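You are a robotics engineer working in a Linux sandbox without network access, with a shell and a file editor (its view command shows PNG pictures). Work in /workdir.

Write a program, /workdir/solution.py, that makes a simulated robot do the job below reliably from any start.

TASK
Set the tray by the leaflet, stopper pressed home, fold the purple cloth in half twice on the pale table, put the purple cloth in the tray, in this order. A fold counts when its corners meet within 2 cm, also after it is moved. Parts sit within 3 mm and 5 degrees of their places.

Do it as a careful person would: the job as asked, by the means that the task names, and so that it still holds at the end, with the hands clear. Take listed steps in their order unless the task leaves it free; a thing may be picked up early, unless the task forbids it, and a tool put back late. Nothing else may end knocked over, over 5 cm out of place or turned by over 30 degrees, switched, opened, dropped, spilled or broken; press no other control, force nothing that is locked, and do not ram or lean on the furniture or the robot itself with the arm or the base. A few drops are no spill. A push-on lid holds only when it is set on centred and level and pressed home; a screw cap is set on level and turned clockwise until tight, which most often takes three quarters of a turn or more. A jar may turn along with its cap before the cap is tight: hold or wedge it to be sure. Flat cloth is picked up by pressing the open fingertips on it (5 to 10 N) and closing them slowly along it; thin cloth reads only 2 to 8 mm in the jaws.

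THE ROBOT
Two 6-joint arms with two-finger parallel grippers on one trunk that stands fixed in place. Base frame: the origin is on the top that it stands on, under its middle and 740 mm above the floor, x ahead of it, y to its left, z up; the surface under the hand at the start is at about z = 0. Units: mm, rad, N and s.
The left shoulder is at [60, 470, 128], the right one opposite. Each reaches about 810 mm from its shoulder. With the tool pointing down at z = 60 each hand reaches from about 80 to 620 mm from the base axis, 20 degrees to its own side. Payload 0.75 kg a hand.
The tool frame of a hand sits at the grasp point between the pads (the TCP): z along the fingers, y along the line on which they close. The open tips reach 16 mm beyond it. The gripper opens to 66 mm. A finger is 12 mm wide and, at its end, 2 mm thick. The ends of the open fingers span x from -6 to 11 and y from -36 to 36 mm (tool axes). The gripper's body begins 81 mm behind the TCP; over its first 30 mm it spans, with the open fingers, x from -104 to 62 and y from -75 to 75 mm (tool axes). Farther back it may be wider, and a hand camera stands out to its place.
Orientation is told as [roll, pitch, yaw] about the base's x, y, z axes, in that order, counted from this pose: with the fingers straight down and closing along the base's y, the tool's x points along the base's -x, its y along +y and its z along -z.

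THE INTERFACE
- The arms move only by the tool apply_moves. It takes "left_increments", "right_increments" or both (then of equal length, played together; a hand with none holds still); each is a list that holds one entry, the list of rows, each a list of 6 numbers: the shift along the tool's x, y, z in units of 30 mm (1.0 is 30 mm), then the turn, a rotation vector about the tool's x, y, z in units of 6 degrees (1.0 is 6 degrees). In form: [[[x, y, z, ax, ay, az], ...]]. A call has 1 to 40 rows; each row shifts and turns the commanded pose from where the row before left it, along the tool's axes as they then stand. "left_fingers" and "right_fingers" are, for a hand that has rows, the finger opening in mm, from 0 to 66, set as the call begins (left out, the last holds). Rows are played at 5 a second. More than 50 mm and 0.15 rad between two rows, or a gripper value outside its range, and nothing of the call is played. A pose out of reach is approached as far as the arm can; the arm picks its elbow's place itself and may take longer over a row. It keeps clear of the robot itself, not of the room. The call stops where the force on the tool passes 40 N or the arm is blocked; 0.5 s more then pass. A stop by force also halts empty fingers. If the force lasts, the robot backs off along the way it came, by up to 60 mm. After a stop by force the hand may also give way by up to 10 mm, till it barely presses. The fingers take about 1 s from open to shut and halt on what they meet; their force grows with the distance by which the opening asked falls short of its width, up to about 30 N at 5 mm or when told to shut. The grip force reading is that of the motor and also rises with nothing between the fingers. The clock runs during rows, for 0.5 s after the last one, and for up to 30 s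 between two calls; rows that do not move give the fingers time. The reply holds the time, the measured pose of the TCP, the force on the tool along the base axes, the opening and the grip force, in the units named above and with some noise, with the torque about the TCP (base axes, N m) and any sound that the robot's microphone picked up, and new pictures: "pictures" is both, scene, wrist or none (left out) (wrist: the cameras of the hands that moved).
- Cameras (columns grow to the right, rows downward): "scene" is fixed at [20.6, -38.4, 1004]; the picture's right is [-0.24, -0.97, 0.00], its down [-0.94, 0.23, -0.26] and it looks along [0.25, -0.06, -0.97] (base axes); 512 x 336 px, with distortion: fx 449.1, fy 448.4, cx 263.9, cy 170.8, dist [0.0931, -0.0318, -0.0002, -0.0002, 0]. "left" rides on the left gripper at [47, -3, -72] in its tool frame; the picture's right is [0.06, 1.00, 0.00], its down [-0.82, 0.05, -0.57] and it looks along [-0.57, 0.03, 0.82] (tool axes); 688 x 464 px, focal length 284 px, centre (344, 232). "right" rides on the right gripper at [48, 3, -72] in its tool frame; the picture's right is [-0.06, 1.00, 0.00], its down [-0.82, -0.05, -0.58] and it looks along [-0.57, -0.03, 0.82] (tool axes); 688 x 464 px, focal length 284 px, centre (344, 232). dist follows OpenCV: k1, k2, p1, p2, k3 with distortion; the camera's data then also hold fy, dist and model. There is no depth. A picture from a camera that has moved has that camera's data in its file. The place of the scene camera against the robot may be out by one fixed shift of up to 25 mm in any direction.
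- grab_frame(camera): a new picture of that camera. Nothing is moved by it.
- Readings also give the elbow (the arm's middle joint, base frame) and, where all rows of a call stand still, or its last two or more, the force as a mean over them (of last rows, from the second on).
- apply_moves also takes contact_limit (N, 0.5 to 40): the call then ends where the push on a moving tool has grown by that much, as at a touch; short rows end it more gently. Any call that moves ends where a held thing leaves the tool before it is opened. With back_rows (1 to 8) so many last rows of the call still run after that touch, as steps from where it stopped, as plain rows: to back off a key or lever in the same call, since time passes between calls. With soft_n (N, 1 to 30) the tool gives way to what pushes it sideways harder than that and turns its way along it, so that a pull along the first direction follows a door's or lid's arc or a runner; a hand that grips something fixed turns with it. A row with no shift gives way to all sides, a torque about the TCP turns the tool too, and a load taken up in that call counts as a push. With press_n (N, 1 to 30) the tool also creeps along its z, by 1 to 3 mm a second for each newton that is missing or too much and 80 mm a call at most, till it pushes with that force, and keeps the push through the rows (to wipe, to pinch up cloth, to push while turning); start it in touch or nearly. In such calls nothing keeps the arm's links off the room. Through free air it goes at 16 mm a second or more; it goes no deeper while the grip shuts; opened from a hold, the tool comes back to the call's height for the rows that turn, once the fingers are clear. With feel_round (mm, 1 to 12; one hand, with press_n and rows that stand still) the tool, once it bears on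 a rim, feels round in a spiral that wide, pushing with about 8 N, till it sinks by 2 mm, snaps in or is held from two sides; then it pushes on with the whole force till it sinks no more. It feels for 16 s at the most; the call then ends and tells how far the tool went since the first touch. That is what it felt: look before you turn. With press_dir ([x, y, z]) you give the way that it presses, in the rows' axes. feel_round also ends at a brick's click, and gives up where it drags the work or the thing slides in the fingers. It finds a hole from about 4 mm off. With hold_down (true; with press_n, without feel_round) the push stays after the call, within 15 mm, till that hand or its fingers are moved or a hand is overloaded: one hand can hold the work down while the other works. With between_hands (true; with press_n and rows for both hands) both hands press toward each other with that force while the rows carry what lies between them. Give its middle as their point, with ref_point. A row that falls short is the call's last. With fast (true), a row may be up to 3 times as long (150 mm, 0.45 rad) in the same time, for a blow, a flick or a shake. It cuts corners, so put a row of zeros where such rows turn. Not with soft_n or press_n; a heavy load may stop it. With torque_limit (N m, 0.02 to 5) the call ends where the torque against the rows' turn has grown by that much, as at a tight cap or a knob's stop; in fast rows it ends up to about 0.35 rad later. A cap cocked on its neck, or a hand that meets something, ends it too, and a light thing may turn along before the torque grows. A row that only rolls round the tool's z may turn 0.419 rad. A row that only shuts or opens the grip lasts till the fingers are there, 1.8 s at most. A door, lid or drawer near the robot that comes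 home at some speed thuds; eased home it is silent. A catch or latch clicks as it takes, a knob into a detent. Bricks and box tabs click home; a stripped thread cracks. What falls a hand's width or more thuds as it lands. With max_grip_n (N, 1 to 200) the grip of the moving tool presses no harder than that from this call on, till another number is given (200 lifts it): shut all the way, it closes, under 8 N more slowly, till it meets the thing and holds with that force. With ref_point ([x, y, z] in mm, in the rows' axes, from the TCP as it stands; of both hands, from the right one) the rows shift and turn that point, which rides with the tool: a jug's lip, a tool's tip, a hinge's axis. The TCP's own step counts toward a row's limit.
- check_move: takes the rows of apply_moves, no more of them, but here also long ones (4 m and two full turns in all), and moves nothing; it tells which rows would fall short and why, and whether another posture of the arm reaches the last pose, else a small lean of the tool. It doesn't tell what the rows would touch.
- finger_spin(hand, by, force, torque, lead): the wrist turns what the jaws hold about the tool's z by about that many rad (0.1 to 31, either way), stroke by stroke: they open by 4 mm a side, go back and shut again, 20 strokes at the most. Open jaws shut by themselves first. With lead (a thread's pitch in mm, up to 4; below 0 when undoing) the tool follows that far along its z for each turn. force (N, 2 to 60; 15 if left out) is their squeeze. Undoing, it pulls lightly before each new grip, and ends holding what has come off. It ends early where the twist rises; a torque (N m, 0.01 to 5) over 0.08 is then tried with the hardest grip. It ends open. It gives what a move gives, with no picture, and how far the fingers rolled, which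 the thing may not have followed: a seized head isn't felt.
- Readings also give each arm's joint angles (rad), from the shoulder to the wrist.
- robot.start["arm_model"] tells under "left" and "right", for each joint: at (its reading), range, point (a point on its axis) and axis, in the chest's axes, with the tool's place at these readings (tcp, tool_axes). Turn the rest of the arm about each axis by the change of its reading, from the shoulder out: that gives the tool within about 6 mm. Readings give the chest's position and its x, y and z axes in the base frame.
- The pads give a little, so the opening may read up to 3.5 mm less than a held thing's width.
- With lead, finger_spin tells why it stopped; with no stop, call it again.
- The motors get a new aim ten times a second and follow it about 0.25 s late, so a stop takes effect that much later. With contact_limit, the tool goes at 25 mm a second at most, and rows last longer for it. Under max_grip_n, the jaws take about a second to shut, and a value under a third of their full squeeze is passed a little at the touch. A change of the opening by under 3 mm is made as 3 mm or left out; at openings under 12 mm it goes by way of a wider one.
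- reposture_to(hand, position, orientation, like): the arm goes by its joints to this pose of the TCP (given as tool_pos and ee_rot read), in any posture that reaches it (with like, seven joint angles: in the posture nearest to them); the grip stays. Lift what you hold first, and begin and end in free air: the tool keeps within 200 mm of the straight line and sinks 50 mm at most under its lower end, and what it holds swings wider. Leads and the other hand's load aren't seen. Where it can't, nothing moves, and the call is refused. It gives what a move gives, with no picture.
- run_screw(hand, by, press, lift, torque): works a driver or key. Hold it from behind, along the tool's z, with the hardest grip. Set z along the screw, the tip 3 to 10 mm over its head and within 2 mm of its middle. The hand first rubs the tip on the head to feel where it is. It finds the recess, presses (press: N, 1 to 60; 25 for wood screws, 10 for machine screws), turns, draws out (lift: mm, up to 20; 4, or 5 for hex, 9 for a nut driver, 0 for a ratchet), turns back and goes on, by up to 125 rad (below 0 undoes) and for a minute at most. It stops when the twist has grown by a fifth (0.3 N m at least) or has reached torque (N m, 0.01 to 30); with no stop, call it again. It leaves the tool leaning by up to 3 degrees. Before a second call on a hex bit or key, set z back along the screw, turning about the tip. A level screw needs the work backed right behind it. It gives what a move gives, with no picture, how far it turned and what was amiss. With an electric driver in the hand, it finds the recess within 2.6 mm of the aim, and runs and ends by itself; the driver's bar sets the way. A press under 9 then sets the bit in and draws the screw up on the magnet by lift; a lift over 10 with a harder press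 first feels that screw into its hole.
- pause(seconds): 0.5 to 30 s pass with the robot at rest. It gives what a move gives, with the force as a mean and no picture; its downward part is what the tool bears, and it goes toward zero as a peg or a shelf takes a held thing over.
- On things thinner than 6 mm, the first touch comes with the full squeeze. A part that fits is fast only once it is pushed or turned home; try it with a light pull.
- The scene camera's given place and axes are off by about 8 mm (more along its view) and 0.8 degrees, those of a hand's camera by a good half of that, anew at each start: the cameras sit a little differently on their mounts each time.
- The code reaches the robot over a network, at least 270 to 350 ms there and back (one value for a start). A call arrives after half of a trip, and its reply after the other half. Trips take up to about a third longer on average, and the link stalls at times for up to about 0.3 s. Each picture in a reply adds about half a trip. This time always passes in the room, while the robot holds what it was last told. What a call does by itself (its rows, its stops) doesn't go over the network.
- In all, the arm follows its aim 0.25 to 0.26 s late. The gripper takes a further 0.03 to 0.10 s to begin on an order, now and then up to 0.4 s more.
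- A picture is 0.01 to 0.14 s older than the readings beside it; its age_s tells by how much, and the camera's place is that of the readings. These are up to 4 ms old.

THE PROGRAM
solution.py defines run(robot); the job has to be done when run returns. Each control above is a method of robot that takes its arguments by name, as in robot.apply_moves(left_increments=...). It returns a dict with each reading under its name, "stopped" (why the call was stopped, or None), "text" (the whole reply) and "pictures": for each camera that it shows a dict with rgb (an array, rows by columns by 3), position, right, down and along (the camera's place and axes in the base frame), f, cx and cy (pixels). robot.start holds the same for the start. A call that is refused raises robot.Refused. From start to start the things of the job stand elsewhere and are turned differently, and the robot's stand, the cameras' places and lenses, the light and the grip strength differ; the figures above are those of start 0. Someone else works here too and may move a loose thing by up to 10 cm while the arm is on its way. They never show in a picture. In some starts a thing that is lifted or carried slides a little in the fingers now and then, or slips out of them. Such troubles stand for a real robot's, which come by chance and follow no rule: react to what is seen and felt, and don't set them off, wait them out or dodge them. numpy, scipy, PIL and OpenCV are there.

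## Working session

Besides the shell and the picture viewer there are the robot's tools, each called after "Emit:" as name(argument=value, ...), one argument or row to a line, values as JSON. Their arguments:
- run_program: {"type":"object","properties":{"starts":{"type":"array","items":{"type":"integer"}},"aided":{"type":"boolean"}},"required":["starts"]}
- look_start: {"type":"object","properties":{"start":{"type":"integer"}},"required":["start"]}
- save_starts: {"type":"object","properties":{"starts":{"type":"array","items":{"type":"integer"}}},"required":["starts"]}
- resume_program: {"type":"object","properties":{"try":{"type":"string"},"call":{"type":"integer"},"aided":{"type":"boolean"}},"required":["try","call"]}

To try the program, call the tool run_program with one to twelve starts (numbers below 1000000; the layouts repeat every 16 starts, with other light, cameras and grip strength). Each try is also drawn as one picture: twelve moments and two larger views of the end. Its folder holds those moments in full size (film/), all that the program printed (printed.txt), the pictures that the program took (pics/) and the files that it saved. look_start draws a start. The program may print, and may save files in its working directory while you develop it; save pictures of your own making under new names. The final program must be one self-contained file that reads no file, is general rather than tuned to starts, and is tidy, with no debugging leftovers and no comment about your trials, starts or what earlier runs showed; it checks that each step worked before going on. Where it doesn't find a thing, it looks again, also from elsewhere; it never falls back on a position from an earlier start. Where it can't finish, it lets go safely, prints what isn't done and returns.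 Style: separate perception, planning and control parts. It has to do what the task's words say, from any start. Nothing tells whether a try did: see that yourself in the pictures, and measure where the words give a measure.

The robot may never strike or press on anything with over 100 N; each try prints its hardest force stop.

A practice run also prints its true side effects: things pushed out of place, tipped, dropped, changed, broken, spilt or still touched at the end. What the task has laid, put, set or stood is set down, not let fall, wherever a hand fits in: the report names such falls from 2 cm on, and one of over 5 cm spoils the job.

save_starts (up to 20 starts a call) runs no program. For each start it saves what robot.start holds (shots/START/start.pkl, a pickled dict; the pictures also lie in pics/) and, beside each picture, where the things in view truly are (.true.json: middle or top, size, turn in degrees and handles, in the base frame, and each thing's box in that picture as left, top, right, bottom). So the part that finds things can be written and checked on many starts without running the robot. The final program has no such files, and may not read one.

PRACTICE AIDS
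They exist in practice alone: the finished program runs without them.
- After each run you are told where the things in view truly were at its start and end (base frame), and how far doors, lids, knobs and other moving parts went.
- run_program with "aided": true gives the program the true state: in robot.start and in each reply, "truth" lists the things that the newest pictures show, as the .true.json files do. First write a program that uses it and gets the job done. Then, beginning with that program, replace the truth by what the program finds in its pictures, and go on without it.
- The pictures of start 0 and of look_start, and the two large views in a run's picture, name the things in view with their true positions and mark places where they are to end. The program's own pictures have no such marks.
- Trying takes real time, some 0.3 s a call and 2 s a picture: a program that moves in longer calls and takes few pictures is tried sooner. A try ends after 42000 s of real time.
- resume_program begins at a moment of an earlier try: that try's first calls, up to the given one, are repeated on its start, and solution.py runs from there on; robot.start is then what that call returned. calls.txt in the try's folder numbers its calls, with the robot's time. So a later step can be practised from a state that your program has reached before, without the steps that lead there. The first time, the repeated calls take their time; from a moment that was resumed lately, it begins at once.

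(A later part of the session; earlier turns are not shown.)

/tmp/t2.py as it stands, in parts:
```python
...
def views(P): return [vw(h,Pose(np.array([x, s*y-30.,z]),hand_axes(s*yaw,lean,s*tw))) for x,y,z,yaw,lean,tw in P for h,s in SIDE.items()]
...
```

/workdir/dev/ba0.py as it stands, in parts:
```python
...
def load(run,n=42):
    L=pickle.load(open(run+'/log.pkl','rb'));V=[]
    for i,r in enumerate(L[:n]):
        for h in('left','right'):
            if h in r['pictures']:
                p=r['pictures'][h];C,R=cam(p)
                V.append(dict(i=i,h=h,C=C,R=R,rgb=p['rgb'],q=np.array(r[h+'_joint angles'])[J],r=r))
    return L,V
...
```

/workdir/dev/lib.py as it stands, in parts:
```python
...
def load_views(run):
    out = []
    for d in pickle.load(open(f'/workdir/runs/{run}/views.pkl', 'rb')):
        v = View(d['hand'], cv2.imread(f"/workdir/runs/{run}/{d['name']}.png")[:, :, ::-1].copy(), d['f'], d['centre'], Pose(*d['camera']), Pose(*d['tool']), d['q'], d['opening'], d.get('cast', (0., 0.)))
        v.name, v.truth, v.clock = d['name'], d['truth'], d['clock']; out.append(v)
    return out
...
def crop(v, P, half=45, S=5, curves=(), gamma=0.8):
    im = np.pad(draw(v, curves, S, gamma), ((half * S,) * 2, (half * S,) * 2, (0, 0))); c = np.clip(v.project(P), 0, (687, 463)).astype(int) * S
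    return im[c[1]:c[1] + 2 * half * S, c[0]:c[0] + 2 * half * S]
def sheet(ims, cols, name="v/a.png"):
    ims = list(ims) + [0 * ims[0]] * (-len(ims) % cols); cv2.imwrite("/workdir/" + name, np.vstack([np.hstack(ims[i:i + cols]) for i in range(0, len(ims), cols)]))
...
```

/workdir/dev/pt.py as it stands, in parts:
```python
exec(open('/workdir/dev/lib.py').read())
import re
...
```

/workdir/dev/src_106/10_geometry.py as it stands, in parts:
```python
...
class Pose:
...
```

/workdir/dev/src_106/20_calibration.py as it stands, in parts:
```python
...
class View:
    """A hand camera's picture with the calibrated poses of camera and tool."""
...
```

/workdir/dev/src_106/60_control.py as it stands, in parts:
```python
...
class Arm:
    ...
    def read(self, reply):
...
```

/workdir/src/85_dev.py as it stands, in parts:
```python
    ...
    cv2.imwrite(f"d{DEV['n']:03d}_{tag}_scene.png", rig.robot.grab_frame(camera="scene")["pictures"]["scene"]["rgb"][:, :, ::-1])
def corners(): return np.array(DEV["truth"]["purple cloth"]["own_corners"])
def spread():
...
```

```bash
cd /workdir && free -m; cat /sys/fs/cgroup/memory.max /sys/fs/cgroup/memory.peak /sys/fs/cgroup/memory.events 2>/dev/null; dmesg 2>/dev/null | grep -i -E "oom|killed" | tail -4; grep -n -i bowl runs/106_start182/log.txt | head -24 | cut -c1-190; grep -c . runs/106_start182/log.txt; head -5 runs/106_start189/log.txt | cut -c1-200; grep -E "overview|opened" runs/106_start189/log.txt | head -6 | cut -c1-200; python3 - <<'EOF'
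import glob,re,numpy as np
for d in sorted(glob.glob('/workdir/runs/10[46]*')):
    out=''
    for l in open(d+'/log.txt'):
        w=l.split(); c=np.array([[int(v) for v in m] for m in re.findall(r'\((-?\d+) (-?\d+) (-?\d+)\)',l)])
        if len(w)<4: continue
        if w[2]=='overview': last=c
        if w[2]=='hung' and w[3]=='1': flap=np.argsort(last[:,0])[2:]
        if w[2]=='sheet' and w[3]=='1':
            o=np.argsort(-last[:,0]); out+=f'\n{d[-3:]}@{w[0]} '
            for p in (o[:2],o[2:]):
                t=[k for k in p if k in flap][0]; b=[k for k in p if k!=t][0]; out+=f' top{t} d{last[t,:2]-last[b,:2]} z{last[t,2]}/{last[b,2]};'
            order=[[k for k in o[:2] if k in flap][0],[k for k in o[:2] if k not in flap][0],[k for k in o[2:] if k not in flap][0],[k for k in o[2:] if k in flap][0]]
        if w[2]=='HEIGHT': out+=' H'+w[3]
        if w[2]=='sheet' and w[3]=='2': out+='\n      -> '+' '.join(str(last[k]-[*np.median(last[:,:2],0).astype(int),0]) for k in order)+' max '+w[-1]
    print(out,end='')
EOF
```

```text
               total        used        free      shared  buff/cache   available
Mem:            3983         389        2862          13         996        3594
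Swap:              0           0           0
4:9 t=29 found bowl [151 267 25.6] tilt 14 sup 0.71 | err [1.8 -2.4 0.6] 12
45:142 t=304 plan bowl (left -0.681 57.5 False -1.05 [0.1 0.2 -1.0] [150 -40 21.0] 0)
46:146 t=314 seen left bowl [151 266 25.1] tilt 12 sup 0.73 | err [0.8 -2.6 0.1] 12 last 0.712
52:165 t=346 check bowl [151 -40 21.0] tilt 0 sup 0.72 | err [1.5 -2.1 0.0] 0 [-88 396 -8.0]
53:165 t=346 plan bowl (right -0.274 57.5 False 1.31 [0.0 0.0 -1.0] [240 -436 29.0] 0)
54:169 t=362 seen right bowl [152 -39 21.0] tilt 0 sup 0.78 | err [2.2 -0.6 0.0] 0 last 0.758
64:194 t=407 check bowl [240 -437 27.6] tilt 0 sup 0.42 | err [2.9 0.1 -1.4] 0 [-0.2 -0.4 -1.4]
65:212 t=468 found bowl [241 -437 29.0] tilt 0 sup 0.79 | err [3.7 -0.1 0.0] 0
66:212 t=468 plan bowl (right -0.53 57.5 False 0.785 [0.0 0.0 -1.0] [241 -436 29.0] 0)
67:216 t=486 seen right bowl [240 -437 27.4] tilt 0 sup 0.49 | err [2.9 0.1 -1.6] 0 last 0.254
68:234 t=547 found bowl [241 -437 29.0] tilt 0 sup 0.79 | err [3.7 0.1 0.0] 0
69:234 t=547 plan bowl (right -0.531 57.5 False 0.785 [0.0 0.0 -1.0] [241 -436 29.0] 0)
70:238 t=574 seen right bowl [240 -437 27.4] tilt 0 sup 0.52 | err [2.9 0.1 -1.6] 0 last 0.341
71:256 t=635 found bowl [241 -437 29.0] tilt 0 sup 0.79 | err [4.0 0.2 0.0] 0
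72:256 t=635 plan bowl (right -0.528 57.5 False 0.785 [0.0 0.0 -1.0] [241 -436 29.0] 0)
73:260 t=661 seen right bowl [240 -437 27.6] tilt 0 sup 0.48 | err [3.0 0.2 -1.4] 0 last 0.339
74:278 t=722 found bowl [241 -437 29.0] tilt 0 sup 0.79 | err [3.8 0.3 0.0] 0
75:278 t=722 plan bowl (right -0.531 57.5 False 0.785 [0.0 0.0 -1.0] [241 -436 29.0] 0)
76:282 t=748 seen right bowl [240 -437 27.4] tilt 0 sup 0.45 | err [2.8 0.3 -1.6] 0 last 0.222
77:300 t=809 found bowl [241 -437 29.0] tilt 0 sup 0.80 | err [3.9 0.3 0.0] 0
78:300 t=809 plan bowl (right -0.528 57.5 False 0.785 [0.0 0.0 -1.0] [241 -436 29.0] 0)
79:304 t=838 seen right bowl [240 -437 27.6] tilt 0 sup 0.47 | err [3.0 0.1 -1.4] 0 last 0.261
80:322 t=899 found bowl [241 -437 29.0] tilt 0 sup 0.79 | err [3.6 0.2 0.0] 0
81:322 t=899 plan bowl (right -0.531 57.5 False 0.785 [0.0 0.0 -1.0] [241 -436 29.0] 0)
135
9 t=29 cal True Leaflet(foot=np.float64(530.0), slant=np.float64(0.010000000000000231)) 250 [0.9 3.0]
9 t=29 found flask [393 -103 36] tilt 0 sup 0.77 | err [4.3 -3.2 0.1] 0
9 t=29 found stopper [361 243 20.1] tilt 2 sup 0.72 | err [7.4 -1.8 -0.9] 0
9 t=29 found bowl [424 51 21.4] tilt 1 sup 0.71 | err [6.6 -2.9 0.4] 0
9 t=29 plan flask (right -0.262 36 False -4.19 [-0.0 0.0 -1.0] [401 -487 44] 0)
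518 t=1120 overview cloth (184 -135 1) (383 -132 2) (391 144 1) (184 158 10) open 0.78 top 17
518 t=1120 opened [308 2.7] [244 280] -0.573 0.911 [-0.8 -2.0 2.0 2.3] 1.95 1.77 1.47
538 t=1181 overview cloth (392 -127 2) (186 -124 1) (193 143 1) (381 158 14) open 0.78 top 25
538 t=1181 opened [314 8.5] [245 279] -1.15 0.844 [7.6 3.7 3.8 0.7] 3.89 2.32 2.14
556 t=1235 overview cloth (188 -132 1) (399 -131 3) (398 146 2) (187 157 17) open 0.8 top 17
556 t=1235 opened [312 3.8] [250 282] -0.573 0.955 [3.6 1.0 5.5 1.6] 1.84 2.29 1.67

162@572  top2 d[ 0 -4] z5/4; top1 d[-3 -4] z7/4; H5.74 H7.33 H5.89
      -> [ 8 -4  1] [0 3 1] [-1  1  7] [ 0 -1  8] max 12
      -> [ 8 -4  1] [0 3 1] [-1  1  7] [ 0 -1  8] max 11
164@819  top3 d[-19  -4] z11/3; top0 d[-11  12] z13/15;
167@610  top1 d[-10  -2] z2/5; top2 d[-7  3] z4/1; H4.71 H7.26 H5.17
      -> [  1 -34   6] [23 33  1] [-36  66   4] [ -1 -45   6] max 116
174@361  top2 d[ 0 -3] z1/1; top1 d[ 2 -1] z2/1; H1.37 H3.59
      -> [6 0 1] [-2  5  1] [-4 -1  2] [ 2 -1  4] max 10
      -> [6 0 1] [-2  5  1] [-4 -1  2] [ 2 -1  4] max 7
175@489  top1 d[-14  -2] z1/1; top2 d[-3 -4] z9/1; H1.13 H11.4 H9.2
      -> [ 4 -1  1] [-30  20   2] [-1 -2  1] [1 0 9] max 40
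176@377  top0 d[12 13] z4/7; top3 d[  9 -12] z19/1; H5.29 H12.5 H8.07
      -> [7 0 2] [  4 -10   4] [-10   7   5] [-3  1 30] max 30
      -> [7 0 2] [  4 -10   4] [-10   7   5] [-3  1 30] max 17
179@464  top0 d[ 6 -2] z1/1; top3 d[  8 -20] z4/3;
179@781  top0 d[7 1] z13/11; top3 d[ 5 -4] z6/1; H14.3
179@1022  top2 d[  3 -11] z5/2; top1 d[8 2] z8/1; H8.97 H7.79 H4.41
      -> [ 3 -3  1] [-3  6  2] [-2 -2  1] [ 5  2 14] max 15
      -> [ 3 -3  1] [-3  6  2] [-2 -2  1] [ 5  2 14] max 16
180@238  top1 d[-11   1] z16/1; top2 d[-10   0] z1/1; H14.9
180@440  top2 d[-1  1] z10/1; top1 d[-5  2] z5/1; H13.6
180@574  top3 d[-17  11] z1/1; top0 d[-7 12] z1/1; H4.7 H5.1
      -> [3 5 4] [-30 -24   7] [-2 -5  2] [ 2 11  1] max 48
180@707  top3 d[-14   1] z4/1; top0 d[-7  2] z1/1; H5.25 H3.46
      -> [18 13  6] [-2  4  1] [ -3 -10   1] [ 3 -3  2] max 32
      -> [18 13  6] [-2  4  1] [ -3 -10   1] [ 3 -3  2] max 42
180@900  top2 d[15 18] z7/1; top1 d[4 2] z1/1; H11.4 H9.12 H3.57
      -> [2 5 1] [  5 -14   7] [-9  1  1] [-1 -1  5] max 21
      -> [2 5 1] [  5 -14   7] [-9  1  1] [-1 -1  5] max 19
184@274  top3 d[-5 10] z17/1; top0 d[ 0 -6] z8/1; H11.8
184@351  top0 d[ 2 -1] z11/9; top3 d[ 1 -5] z1/1; H11.6
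184@431  top0 d[2 4] z13/11; top3 d[5 4] z6/4; H13.5
184@642  top2 d[ 2 -3] z11/10; top1 d[16  2] z8/1; H12.7
184@736  top2 d[ 1 -6] z12/11; top1 d[ 1 -1] z1/1; H13.5
184@981  top2 d[ 3 -2] z21/13; top1 d[ 9 -6] z3/3;
185@288  top2 d[ 1 -4] z2/1; top1 d[ 1 -2] z6/3; H-1.01 H5.92
      -> [ 7 -5  1] [0 2 1] [-2  1  5] [ 1 -1  7] max 12
      -> [ 7 -5  1] [0 2 1] [-2  1  5] [ 1 -1  7] max 9
186@340  top0 d[ 6 -3] z2/1; top3 d[ 2 -3] z2/2; H2.72 H1.02
      -> [12 -3  1] [-1  8  1] [-4  1  3] [ 2 -2  2] max 17
      -> [12 -3  1] [-1  8  1] [-4  1  3] [ 2 -2  2] max 13
188@734  top2 d[5 9] z8/1; top1 d[ 8 20] z1/1; H10.9
```

```bash
cd /workdir && for d in runs/{082,090,104,106}_*; do echo ${d:5} $(grep " cal " $d/log.txt | sed 's/Leaflet(.*))//' | cut -d' ' -f4-) W $(grep " opened " $d/log.txt | python3 -c "
import sys,re,numpy as np
w=[float(re.findall(r'\[([-\d. ]+)\]',l)[1].split()[1]) for l in sys.stdin]; print(np.percentile(w,75) if w else '')") $(grep -m3 " found " $d/log.txt | sed 's/.*err//' | cut -d']' -f1 | tr -d '\n' | cut -c1-60); done; cat src/20_calibration.py; for r in 096 097 098 099 100 101 102 103; do echo $r $(grep -h -E "VARIANT|HEIGHT|sheet 2" runs/${r}_*/log.txt | cut -d' ' -f3- | sed 's/cloth.*//; s/sheet 2.*TRUE//' | cut -c1-60); done
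```

```text
082_start102 True 280 [0.9 3.0] W 292.0 9 t=28 found flask [336 103 359 t=28 found stopper [292 246
082_start104 True 334 [0.8 2.6] W 296.0 9 t=29 found flask [458 -148 389 t=29 found stopper [362 261
082_start107 True 267 [0.8 2.6] W 290.5 9 t=28 found flask [435 75 379 t=28 found stopper [325 280 2
082_start109 True 379 [0.8 2.4] W 294.0 9 t=29 found flask [391 -104 349 t=29 found stopper [360 242
082_start110 True 293 [0.8 2.7] W 289.5 9 t=29 found flask [410 35 349 t=29 found stopper [308 233 1
082_start96 True 397 [0.8 2.4] W 292.75 9 t=28 found flask [436 14.6 339 t=28 found stopper [317 234
082_start98 True 303 [0.9 2.8] W 292.0 9 t=29 found flask [426 -2.7 369 t=29 found stopper [319 243
082_start99 True 412 [0.8 2.3] W 292.0 9 t=29 found flask [368 179 449 t=29 found stopper [341 235
090_start129 True 321 [0.8 2.8] W 290.0 [1.5 3.5 0.0 [0.3 1.7 1.8 [1.3 2.5 1.9
090_start140 True 330 [0.8 2.6] W 291.75 [-4.6 -5.2 0.2 [-2.6 -5.0 1.1 [-2.7 -3.9 0.9
090_start144 True 289 [0.8 3.0] W 289.5 [0.1 -1.2 0.5 [-0.5 -0.0 1.5 [-0.2 -1.0 0.9
090_start147 True 382 [0.8 2.5] W 295.0 [1.2 -2.4 -0.7 [1.2 -1.8 0.6 [0.6 -1.8 0.3
090_start150 True 325 [0.9 2.8] W 292.75 [0.1 -0.1 0.6 [-0.7 -1.2 1.3 [-0.8 -1.6 1.3
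090_start152 True 319 [0.8 2.6] W 295.5 [5.1 -0.0 1.8 [4.0 1.5 1.6 [3.0 4.2 1.6
090_start154 True 271 [0.8 2.7] W 292.0 [4.7 -3.2 3.3 [6.5 -2.8 2.9 [5.9 -2.0 1.8
090_start157 True 242 [0.8 3.0] W 294.0 [3.4 -3.8 0.2 [6.9 -2.0 0.1 [5.5 -3.6 0.2
104_start162 True 326 [0.8 2.7] W 291.5 [2.1 2.0 0.2 [1.5 0.5 1.3 [0.7 0.5 0.6
104_start164 True 289 [0.8 2.5] W 291.0 [6.4 -1.0 1.7 [6.0 -1.0 1.6 [5.2 -0.3 1.0
104_start165 True 404 [0.8 2.4] W [2.4 -0.6 -0.2 [1.7 -0.5 -2.4 [0.5 -2.5 0.1
104_start167 True 332 [0.8 2.4] W 292.0 [-3.6 8.3 0.5 [-7.2 5.5 -0.5 [-7.4 1.6 -0.9
104_start169 True 308 [0.8 2.8] W 292.0 [-4.8 -5.5 0.2 [-3.5 -4.3 -1.4 [-5.3 -4.6 0.1
104_start171 True 334 [0.8 2.3] W [7.8 -4.2 0.3 [8.3 -2.9 0.5 [7.5 -4.5 4.2
104_start174 True 239 [0.8 2.8] W 292.75 [-4.8 0.3 0.1 [-5.5 -0.7 0.4 [-5.4 0.2 0.1
104_start175 True 249 [0.8 2.6] W 292.0 [-0.2 -1.0 1.0 [0.8 -1.1 0.2 [0.2 -0.5 0.4
106_start176 True 269 [0.8 2.7] W 292.0 [0.9 -0.6 0.7 [0.4 0.4 0.8 [0.7 -0.2 0.5
106_start177 True 261 [0.8 2.7] W 290.0 [2.6 2.6 0.2 [1.7 1.5 0.9 [1.8 2.2 2.6
106_start179 True 343 [0.8 2.5] W 292.5 [2.8 -3.5 0.3 [2.5 -1.8 1.3 [1.7 -3.1 0.9
106_start180 True 300 [0.8 2.5] W 292.0 [5.4 -1.0 0.7 [5.1 -1.1 1.0 [5.2 -0.4 1.3
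106_start181 True 310 [0.8 2.4] W [1.8 -0.6 -0.2 [1.7 -1.4 -1.9 [0.2 -2.3 0.1
106_start182 True 267 [0.8 2.9] W [2.2 -1.7 0.5 [1.1 -2.3 -0.7 [1.8 -2.4 0.6
106_start184 True 364 [0.8 2.4] W 292.75 [4.8 1.0 0.9 [3.7 1.7 0.6 [2.6 4.1 1.4
106_start185 True 260 [0.9 3.4] W 294.0 [-7.1 -4.0 0.2 [-5.2 -4.0 -1.9 [-7.1 -4.0 0.1
106_start186 True 392 [0.8 2.5] W 289.0 [5.6 -3.3 1.5 [6.7 -3.0 1.6 [6.3 -2.5 0.0
106_start187 True 316 [0.8 2.4] W [5.0 -4.7 1.0 [6.2 -4.9 1.8 [6.4 -5.7 2.6
106_start188 True 317 [0.8 2.6] W 290.0 [-4.4 -6.3 1.0 [-2.1 -6.0 1.5 [-1.8 -4.4 0.6
106_start189 True 250 [0.9 3.0] W 280.0 [4.3 -3.2 0.1 [7.4 -1.8 -0.9 [6.6 -2.9 0.4
# =============================================================================
# Perception: pictures and self-calibration
# =============================================================================

TIPS = np.array([3.0, 0.0, 16.0])       # the point between the finger tips, in tool axes
FULL_OPEN = 66.0
WOOD = (0.16, -0.23)                    # the tints of the pale table


@dataclass
class View:
    """A hand camera's picture with the calibrated poses of camera and tool."""
    hand: str
    rgb: np.ndarray
    f: float
    centre: np.ndarray
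    camera: Pose
    tool: Pose
    q: np.ndarray
    opening: float
    cast: tuple = (0.0, 0.0)

    def project(self, points):
        local = self.camera.inverse().apply(points)
        return local[..., :2] / np.maximum(local[..., 2:], 1e-3) * self.f + self.centre

    def rays(self, pixels):
        flat = (np.asarray(pixels, float) - self.centre) / self.f
        return unit(np.concatenate([flat, np.ones_like(flat[..., :1])], -1) @ self.camera.R.T)

    def on_level(self, pixels, z):
        rays = self.rays(pixels)
        return self.camera.p + rays * (z - self.camera.p[2]) / np.minimum(rays[..., 2:], -1e-3)

    @cached_property
    def clear(self):
        """Mask of the pixels that the hand's own fingers do not cover."""
        mask = np.ones(self.rgb.shape[:2], np.uint8)
        outline = np.array([(11, -2, 17), (-4, -2, 18), (-36, -3, -60), (-36, 70, -60),
                            (17, 70, -33), (17, 30, -29)], float) + (0, self.opening / 2, 0)
        for side in (-1, 1):
            pixels = self.project(self.tool.apply(outline * (1, side, 1)))
            cv2.fillPoly(mask, [pixels.astype(np.int32)], 0)
        return mask > 0

    @cached_property
    def tints(self):
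        """Log ratios of red and of blue to green, and the brightness, for each pixel."""
        smooth = cv2.GaussianBlur(self.rgb.astype(np.float32), (0, 0), 0.7) + 4
        red, green, blue = np.moveaxis(smooth, -1, 0)
        return np.log(red / green) - self.cast[0], np.log(blue / green) - self.cast[1], smooth.max(-1)

    @cached_property
    def edges(self):
        """For each pixel, the colour gradient's products xx, xy and yy."""
        image = cv2.GaussianBlur(np.log(self.rgb.astype(np.float32) + 25), (0, 0), 0.7)
        image = 2 * image - image.mean(-1, keepdims=True)
        dx, dy = cv2.Sobel(image, -1, 1, 0) / 8, cv2.Sobel(image, -1, 0, 1) / 8
        return np.dstack([(dx * dx).sum(-1), (dx * dy).sum(-1), (dy * dy).sum(-1)])

    def value_at(self, image, points):
        """The image's values where the points appear, and how much each of them counts."""
        pixels = self.project(points)
        nearness = (200 / np.maximum(np.linalg.norm(points - self.camera.p, axis=-1), 170)) ** 2
        return sample(image, pixels), (sample(self.clear, pixels) > 0.99) * nearness


def colour_cast(views):
    """By how much a camera's tints are off. The commonest ones in its views are those of the table."""
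    tints = np.concatenate([np.dstack(view.tints)[view.clear][::7] + (*view.cast, 0) for view in views])
    counts, reds, blues = np.histogram2d(*tints[(70 < tints[:, 2]) & (tints[:, 2] < 245), :2].T,
                                         bins=100, range=((-0.4, 0.6), (-0.8, 0.2)))
    red, blue = np.unravel_index(np.argmax(ndimage.gaussian_filter(counts, 2)), counts.shape)
    return float(reds[red] - WOOD[0]), float(blues[blue] - WOOD[1])


def sample(image, pixels):
    """The image's values at sub-pixel places, given as an array of any shape; 0 outside it."""
    flat = np.clip(pixels, -9, 9999).astype(np.float32).reshape(-1, 2)
    rows = np.pad(flat, ((0, 1024 - len(flat) % 1024), (0, 0))).reshape(-1, 1024, 2)
    values = cv2.remap(image.astype(np.float32, copy=False), rows, None, cv2.INTER_LINEAR)
    return values.reshape(-1, *image.shape[2:])[:len(flat)].reshape(
        pixels.shape[:-1] + image.shape[2:])


def vote(views, images, points):
    """The mean of the images' values at points in space, over the views that show them."""
    total = weights = np.zeros(points.shape[:-1])
    for view, image in zip(views, images):
        value, weight = view.value_at(image, points)
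        total, weights = total + value * weight, weights + weight
    return total / (weights + 0.05)


def climb(score, start, steps, rounds=5):
    """Pattern search for the maximum of a score that rates many rows of unknowns at once."""
    best, moves = np.array(start, float), lattice(*[[0, -1, 1] if s else [0] for s in steps]) * steps
    for _ in range(rounds):
        for _ in range(8):
            scores = score(best + moves)
            best = best + moves[np.argmax(scores)]
            if not np.argmax(scores):
                break
        moves = moves / 2
    return best, float(scores.max())


def mount_from_fingers(views, mount):
    """Shifts a camera's mount until the open fingers' edges lie where its pictures show them."""
    edges = sum((view.edges[..., 0] + view.edges[..., 2]) ** 0.35 for view in views)
    lines = [((-2.2, 16), (8.2, 16)), ((-2.2, 16), (-5.8, -4)), ((8.4, 16), (14.9, -4)),
             ((3.8, -5), (0.2, -21)), ((3.8, -5), (8.0, -21))]
    flat = np.concatenate([np.linspace(a, b, 8) for a, b in lines])
    points = np.concatenate([np.insert(flat, 1, side * views[0].opening / 2, axis=1)
                             for side in (-1, 1)])

    def score(shifts, image=edges):
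        local = (points - mount.p - shifts[:, None]) @ mount.R
        return sample(image, local[..., :2] / local[..., 2:] * views[0].f + views[0].centre).mean(1)

    shifts = lattice(*[np.arange(-15.0, 15.1, 1.0)] * 3)
    start = shifts[np.argmax(score(shifts, cv2.GaussianBlur(edges, (0, 0), 1.5)))]
    return mount.shifted(climb(score, start, [0.4] * 3, 4)[0])


def nearest_to_rays(origins, rays, groups, count):
    """For each group of rays, the point that is closest to all of them."""
    across = np.eye(3) - rays[:, :, None] * rays[:, None, :]
    normal, rhs = np.tile(1e-6 * np.eye(3), (count, 1, 1)), np.zeros((count, 3))
    np.add.at(normal, groups, across)
    np.add.at(rhs, groups, np.einsum("nij,nj->ni", across, origins))
    return np.linalg.solve(normal, rhs[..., None])[..., 0]


def find_features(view):
    grey = cv2.cvtColor(view.rgb, cv2.COLOR_RGB2GRAY)
    grey = (255 * (grey / 255.0) ** 0.6).astype(np.uint8)
    sift = cv2.SIFT_create(1500, 3, 0.012, 12, 1.6, True)
    points, codes = sift.detectAndCompute(grey, view.clear.astype(np.uint8))
    if codes is None:
        return np.zeros((0, 2)), np.zeros(0), np.zeros((0, 128), np.float32)
    return (np.array([k.pt for k in points]), np.array([k.size for k in points]),
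            np.sqrt(codes / codes.sum(1, keepdims=True)))


def match_features(view_a, features_a, view_b, features_b):
    """Index pairs of the features that two views share."""
    (pixels_a, _, codes_a), (pixels_b, _, codes_b) = features_a, features_b
    if min(len(codes_a), len(codes_b)) < 10:
        return []
    gaps = np.sqrt(np.maximum(2 - 2 * codes_a @ codes_b.T, 0))
    i, j = np.arange(len(gaps)), gaps.argmin(1)
    best, second = np.partition(gaps, 1, axis=1)[:, :2].T
    baseline = unit(view_b.camera.p - view_a.camera.p)
    coplanar = np.abs(np.cross(view_a.rays(pixels_a), view_b.rays(pixels_b[j])) @ baseline) < 0.15
    keep = (gaps.argmin(0)[j] == i) & (best < 0.78 * second) & (best < 0.5) & coplanar
    i, j = i[keep], j[keep]
    if len(i) < 10:
        return []
    _, inliers = cv2.findEssentialMat((pixels_a[i] - view_a.centre) / view_a.f,
                                      (pixels_b[j] - view_b.centre) / view_b.f,
                                      np.eye(3), cv2.RANSAC, 0.999, 1.2 / view_a.f)
    if inliers is None or inliers.sum() < 10:
        return []
    return np.c_[i, j][inliers.ravel() > 0]


def feature_tracks(views):
    """Sightings of scene points seen in three or more views: view, point, pixel, noise."""
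    features = [find_features(view) for view in views]
    parent = {}

    def root(node):
        while parent.setdefault(node, node) != node:
            node = parent[node]
        return node

    for a, b in itertools.combinations(range(len(views)), 2):
        for i, j in match_features(views[a], features[a], views[b], features[b]):
            parent[root((a, i))] = root((b, j))
    tracks = {}
    for node in list(parent):
        tracks.setdefault(root(node), []).append(node)
    rows, count = [], 0
    for track in tracks.values():
        seen_in = [a for a, _ in track]
        track = [(a, i) for a, i in track if seen_in.count(a) == 1]
        if len(track) >= 3:
            rows += [(a, count, *features[a][0][i], features[a][1][i]) for a, i in track]
            count += 1
    rows = np.array(rows).reshape(-1, 5)
    return (rows[:, 0].astype(int), rows[:, 1].astype(int), rows[:, 2:4],
            np.hypot(0.4, 0.07 * rows[:, 4]))


class Calibration:
    """Bundle adjustment of both arms' joint offsets and camera mounts.

    Per hand the unknowns are six joint offsets, then the camera's shift and its turn about the
    finger tips; each view has a small pose error of its own besides.
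    """

    HAND_SPREAD = [0.03, 0.015, 0.015, 0.06, 0.03, 0.03, 0.3, 0.3, 0.4, 0.008, 0.008, 0.008]
    VIEW_SPREAD = [0.3, 0.3, 0.3, 0.001, 0.001, 0.001]

    def __init__(self, views, chains, mounts):
        self.views, self.chains = views, chains
        self.mounts = {hand: mount_from_fingers([v for v in views if v.hand == hand], mounts[hand])
                       for hand in HANDS}
        self.view_of, self.point_of, self.pixels, self.noise = feature_tracks(views)
        self.weights = 1 / np.array(self.HAND_SPREAD * 2 + self.VIEW_SPREAD * len(views)) ** 2
        self.unknowns = np.zeros(len(self.weights))
        self.points = self.errors = self.doubt = None

    def result(self, hand):
        """The joint offsets of an arm and its camera's pose on the tool."""
        own = self.unknowns[12 * HANDS.index(hand):][:12]
        return own[:6].copy(), Pose(TIPS + own[6:9], turn(own[9:])) @ self.mounts[hand].shifted(-TIPS)

    def _cameras(self):
        """Each view's camera, and how its shift and turn depend on the unknowns."""
        places, axes, slope = [], [], np.zeros((6 * len(self.views), len(self.unknowns)))
        for k, view in enumerate(self.views):
            offsets, mount = self.result(view.hand)
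            tool, joint_axes, joint_points = self.chains[view.hand].links(view.q + offsets)
            camera, own = tool @ mount, slice(24 + 6 * k, 30 + 6 * k)
            places.append(camera.p + self.unknowns[own][:3])
            axes.append(turn(self.unknowns[own][3:]) @ camera.R)
            block = slope[6 * k:6 * k + 6, 12 * HANDS.index(view.hand):]
            block[:3, :6] = np.cross(joint_axes, camera.p - joint_points).T
            block[3:, :6] = joint_axes.T
            block[:3, 6:9] = block[3:, 9:12] = tool.R
            block[:3, 9:12] = skew(tool.apply(TIPS) - camera.p) @ tool.R
            slope[6 * k:6 * k + 6, own] = np.eye(6)
        return np.array(places), np.array(axes), slope

    def _step(self, tolerance):
        """One robust Gauss-Newton step, with the scene points eliminated."""
        places, axes, slope = self._cameras()
        v, p, n, m = self.view_of, self.point_of, len(self.views), len(self.points)
        f = np.array([view.f for view in self.views])[v, None]
        centre = np.array([view.centre for view in self.views])[v]
        reach = self.points[p] - places[v]
        local = np.einsum("nji,nj->ni", axes[v], reach)
        depth = np.maximum(local[:, 2:], 20)
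        error = (local[:, :2] / depth * f + centre - self.pixels) / self.noise[:, None]
        self.errors = np.linalg.norm(error, axis=1)
        trust = (local[:, 2] > 20) / np.sqrt(1 + (self.errors / tolerance) ** 2)
        lens = np.concatenate([np.tile(np.eye(2), (len(v), 1, 1)),
                               -(local[:, :2] / depth)[:, :, None]], 2) * (f / depth)[:, :, None]
        by_point = lens @ np.swapaxes(axes[v], 1, 2) * (trust / self.noise)[:, None, None]
        by_camera = np.concatenate([-by_point, by_point @ skew(reach)], 2)
        error = error * trust[:, None]

        point_normal, point_pull = np.tile(1e-4 * np.eye(3), (m, 1, 1)), np.zeros((m, 3))
        np.add.at(point_normal, p, np.swapaxes(by_point, 1, 2) @ by_point)
        np.add.at(point_pull, p, np.einsum("nij,ni->nj", by_point, error))
        camera_normal, camera_pull = np.zeros((n, 6, n, 6)), np.zeros((n, 6))
        np.add.at(camera_normal, (v, slice(None), v), np.swapaxes(by_camera, 1, 2) @ by_camera)
        np.add.at(camera_pull, v, np.einsum("nij,ni->nj", by_camera, error))
        link = np.zeros((m, n, 6, 3))
        link[p, v] = np.swapaxes(by_camera, 1, 2) @ by_point
        link, inverse = link.reshape(m, 6 * n, 3), np.linalg.inv(point_normal)
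        scaled = (link @ inverse).transpose(1, 0, 2).reshape(6 * n, -1)
        link = link.transpose(1, 0, 2).reshape(6 * n, -1)

        normal = slope.T @ (camera_normal.reshape(6 * n, -1) - scaled @ link.T) @ slope
        normal += np.diag(self.weights)
        pull = slope.T @ (camera_pull.ravel() - scaled @ point_pull.ravel())
        step = -np.linalg.solve(normal, pull + self.weights * self.unknowns)
        self.unknowns += step
        self.points -= np.einsum("nij,nj->ni", inverse,
                                 point_pull + (slope @ step @ link).reshape(m, 3))
        self.doubt = np.sqrt(np.diag(np.linalg.inv(normal))[:24]).reshape(2, 12)

    def _keep(self, good):
        good &= np.bincount(self.point_of[good], minlength=len(self.points))[self.point_of] >= 3
        kept, self.point_of = np.unique(self.point_of[good], return_inverse=True)
        self.view_of, self.pixels, self.noise = (self.view_of[good], self.pixels[good],
                                                 self.noise[good])
        self.points = self.points[kept]

    def solve(self):
        """Returns whether the pictures fix both arms well enough."""
        if len(self.view_of) < 300:
            return False
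        places, axes, _ = self._cameras()
        rays = np.array([axes[k] @ np.append((pixel - self.views[k].centre) / self.views[k].f, 1)
                         for k, pixel in zip(self.view_of, self.pixels)])
        self.points = nearest_to_rays(places[self.view_of], unit(rays), self.point_of,
                                      self.point_of.max() + 1)
        for k in range(20):
            self._step(max(1.5, 30 * 0.75 ** k))
        self._keep(self.errors < 3.5)
        for _ in range(6):
            self._step(1.5)
        return bool(self.doubt[:, 3].max() < 0.005 and self.doubt[:, 4].max() < 0.006)


096 pairs 2 15 max 25 HEIGHT 8.53 1 pairs 3 16 max 24
097 VARIANT 0 (170 50) pairs 4 6 max 16
098 VARIANT 0 (170 50) pairs 7 20 max 27 HEIGHT 0 1 pairs 8 15 max 28 HEIGHT 1.92 1 pairs 7 8 max 18
099 VARIANT 0 (185 55 ((0 158) (0 146) (0.25 137) (0.47 126) (0. pairs 5 21 max 24
100 VARIANT 0 (180 50 ((0 150) (0.25 137) (0.47 126) (0.62 110) pairs 6 20 max 26
101 VARIANT 1 (180 50 ((0 150) (0.25 137) (0.47 126) (0.62 110) pairs 3 17 max 26
102 HEIGHT 1 200 9.86 21.8 HEIGHT 1 130 7.65 11.9 HEIGHT 1 -20 0 -5.14 HEIGHT -1 200 10.1 23.9 HEIGHT -1 130 8.03 12.5 HEIGHT -1 -20 0 -7.33
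103 HEIGHT 1 200 6.38 13.3 HEIGHT 1 130 5.51 8.35 HEIGHT 1 -20 0 -2.15 HEIGHT -1 200 5.49 12 HEIGHT -1 130 3.83 5.63 HEIGHT -1 -20 0 -5.73
```

```bash
cd /workdir && cat > dev/fc.py <<'EOF'
exec(open('/workdir/dev/lib.py').read())
import re
ims=[]
for run,call in (('106_start180',240),('106_start184',276),('106_start180',442),('106_start179',783),('106_start184',353),('106_start184',433),('106_start184',644),('106_start184',738)):
    t=[float(l.split()[1][2:]) for l in open(f'/workdir/runs/{run}/log.txt') if l.startswith(f'{call} ') and 'HEIGHT' in l][0]
    d=[d for d in pickle.load(open(f'/workdir/runs/{run}/views.pkl','rb')) if 'look' in d['name'] and d['clock']<t+.6][-1]
    v=View(d['hand'], cv2.imread(f"/workdir/runs/{run}/{d['name']}.png")[:, :, ::-1].copy(), d['f'], d['centre'], Pose(*d['camera']), Pose(*d['tool']), d['q'], d['opening'], d['cast'])
    c=np.array(d['truth']['purple cloth']['own_corners']); c=c[np.argsort(-c[:,0])[:2]]
    im=crop(v,c.mean(0),60,3).copy(); cv2.putText(im,f'{run[-3:]}@{call} z{c[:,2].astype(int)}',(5,20),0,.6,(255,255,255),2); ims.append(im)
for f in sorted(glob.glob('/workdir/runs/106_start182/d*_check_right.png'))[-1:]:
    n=int(f.split('/d')[-1][:3])
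    for k in (0,1,2): ims.append(cv2.resize(cv2.imread(glob.glob(f'/workdir/runs/106_start182/d{n+k:03d}_*')[0])[:,112:576],(360,360)))
sheet(ims,4)
EOF
python3 dev/fc.py
```

```text
(no output)
```

View /workdir/v/a.png

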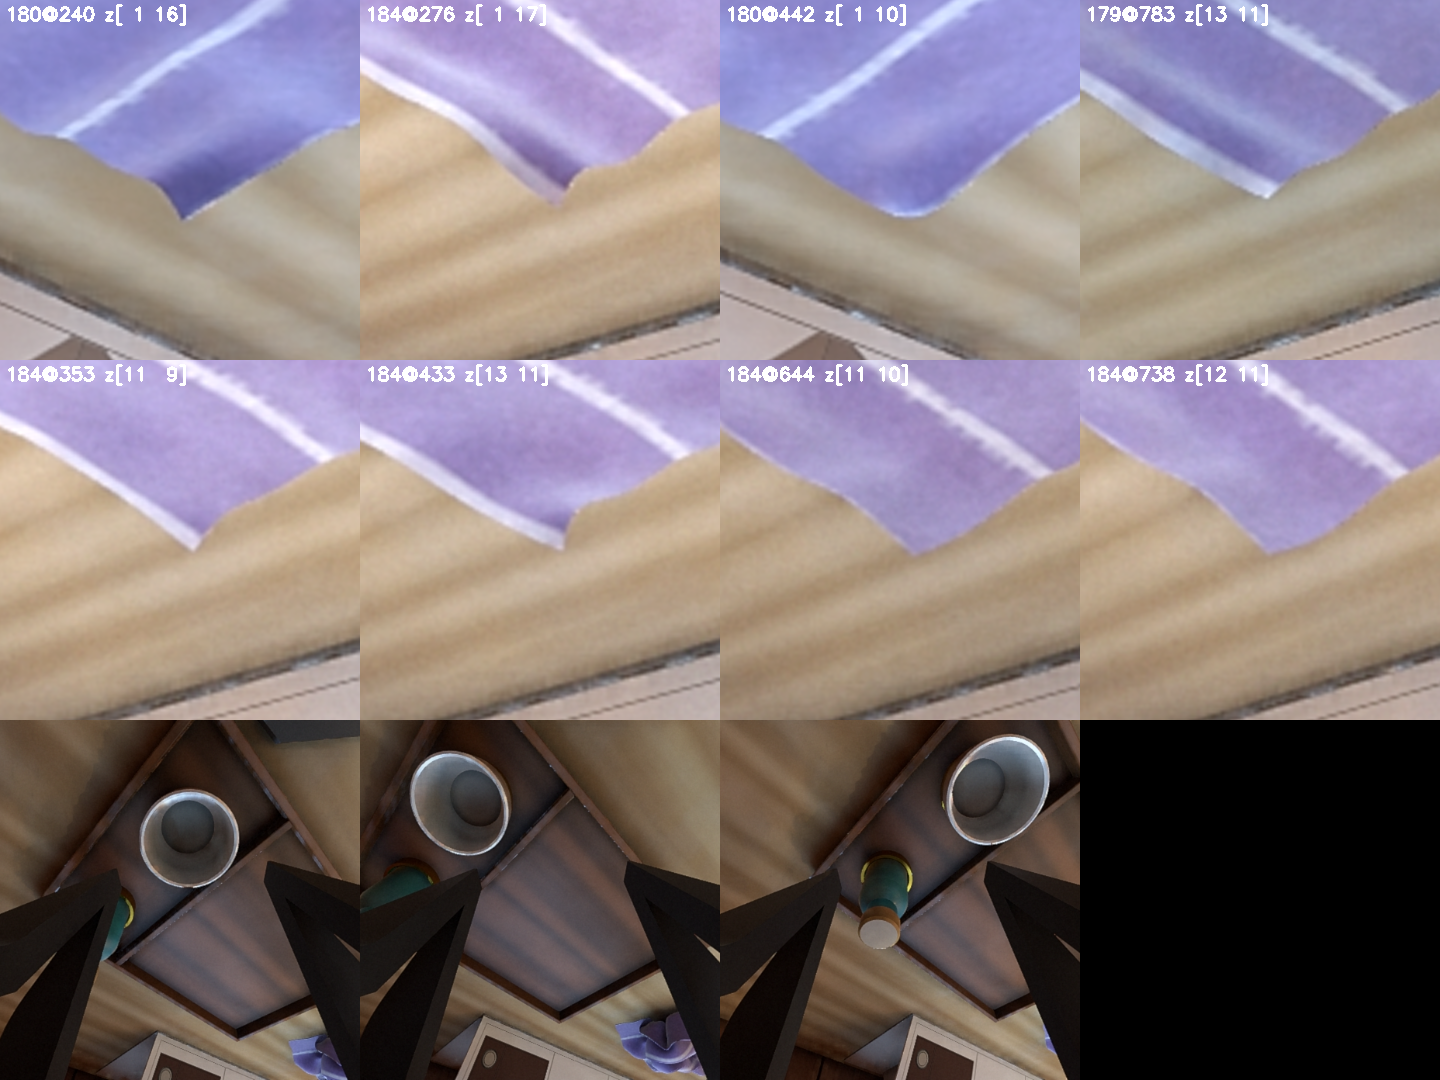

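```bash
cd /workdir && wc -l src/*.py && free -m && nproc && cat make.py && cat src/90_main.py
```

```text
   178 src/10_geometry.py
   299 src/20_calibration.py
   392 src/25_parts_seeing.py
   265 src/30_cloth_seeing.py
   282 src/40_planning.py
   302 src/45_cloth_planning.py
   243 src/60_control.py
   141 src/65_crew.py
   351 src/70_tray_work.py
   612 src/75_cloth_work.py
    74 src/85_dev.py
    18 src/86_common.py
    39 src/90_main.py
  3196 total
               total        used        free      shared  buff/cache   available
Mem:            3983         392        3063          13         792        3591
Swap:              0           0           0
2
"""usage: make.py light|final"""
import sys, glob, re, py_compile
final = sys.argv[1] == "final"
files = [f for f in sorted(glob.glob('/workdir/src/*.py')) if not (final and '/8' in f[12:])]
text = "".join(open(f).read().rstrip("\n") + "\n\n\n" for f in files)
out = []
for line in text.split("\n"):
    if line.rstrip().endswith("#D"):
        if final: continue
        line = re.sub(r'keep\(self\.rig\.look\([^)]*\), "\w+"\)', 'pass', line)
        line = re.sub(r'; rest > 1 and scene\(.*\)', '', line)
    out.append(line)
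text = re.sub(r"\n{4,}", "\n\n\n", "\n".join(out)).rstrip("\n") + "\n"
if not final: text += open('/workdir/dev/wrap.py').read()
open('/workdir/solution.py', 'w').write(text); py_compile.compile('/workdir/solution.py', doraise=True)
print(len(text.split("\n")), "lines")
# =============================================================================
# The job
# =============================================================================

def do_job(crew, left_to_do):
    views = crew.calibrate()
    crew.map_room(views)
    tray, cloth = TrayWork(crew, views), ClothWork(crew)

    def check_tray():
        if not tray.confirm():
            tray.look_again()
            tray.set_tray(cloth.move_off)
            crew.room.cloth = None

    tray.set_tray(cloth.move_off)
    check_tray()
    left_to_do.pop(0)
    say("TRAY SET", cloth.centre); pickle.dump(room_state(crew), open("room.pkl", "wb"))  #D
    cloth.do(check_tray)
    check_tray()
    left_to_do.pop(0)


def run(robot):
    robot = Spy(robot)  #D
    crew = Crew(robot)
    left_to_do = ["setting the tray", "folding the cloth and putting it in the tray"]
    try:
        do_job(crew, left_to_do)
    except (Unfinished, robot.Refused) as problem:
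        print(f"Not done: {' and '.join(left_to_do)} ({problem}).")
    try:
        crew.put_everything_down()
        if crew.room and crew.room.shirt:
            crew.park(*HANDS)
    except (Unfinished, robot.Refused) as problem:
        print(f"The hands could not be parked ({problem}).")
    say("END", left_to_do, spread(), cl())  #D
```

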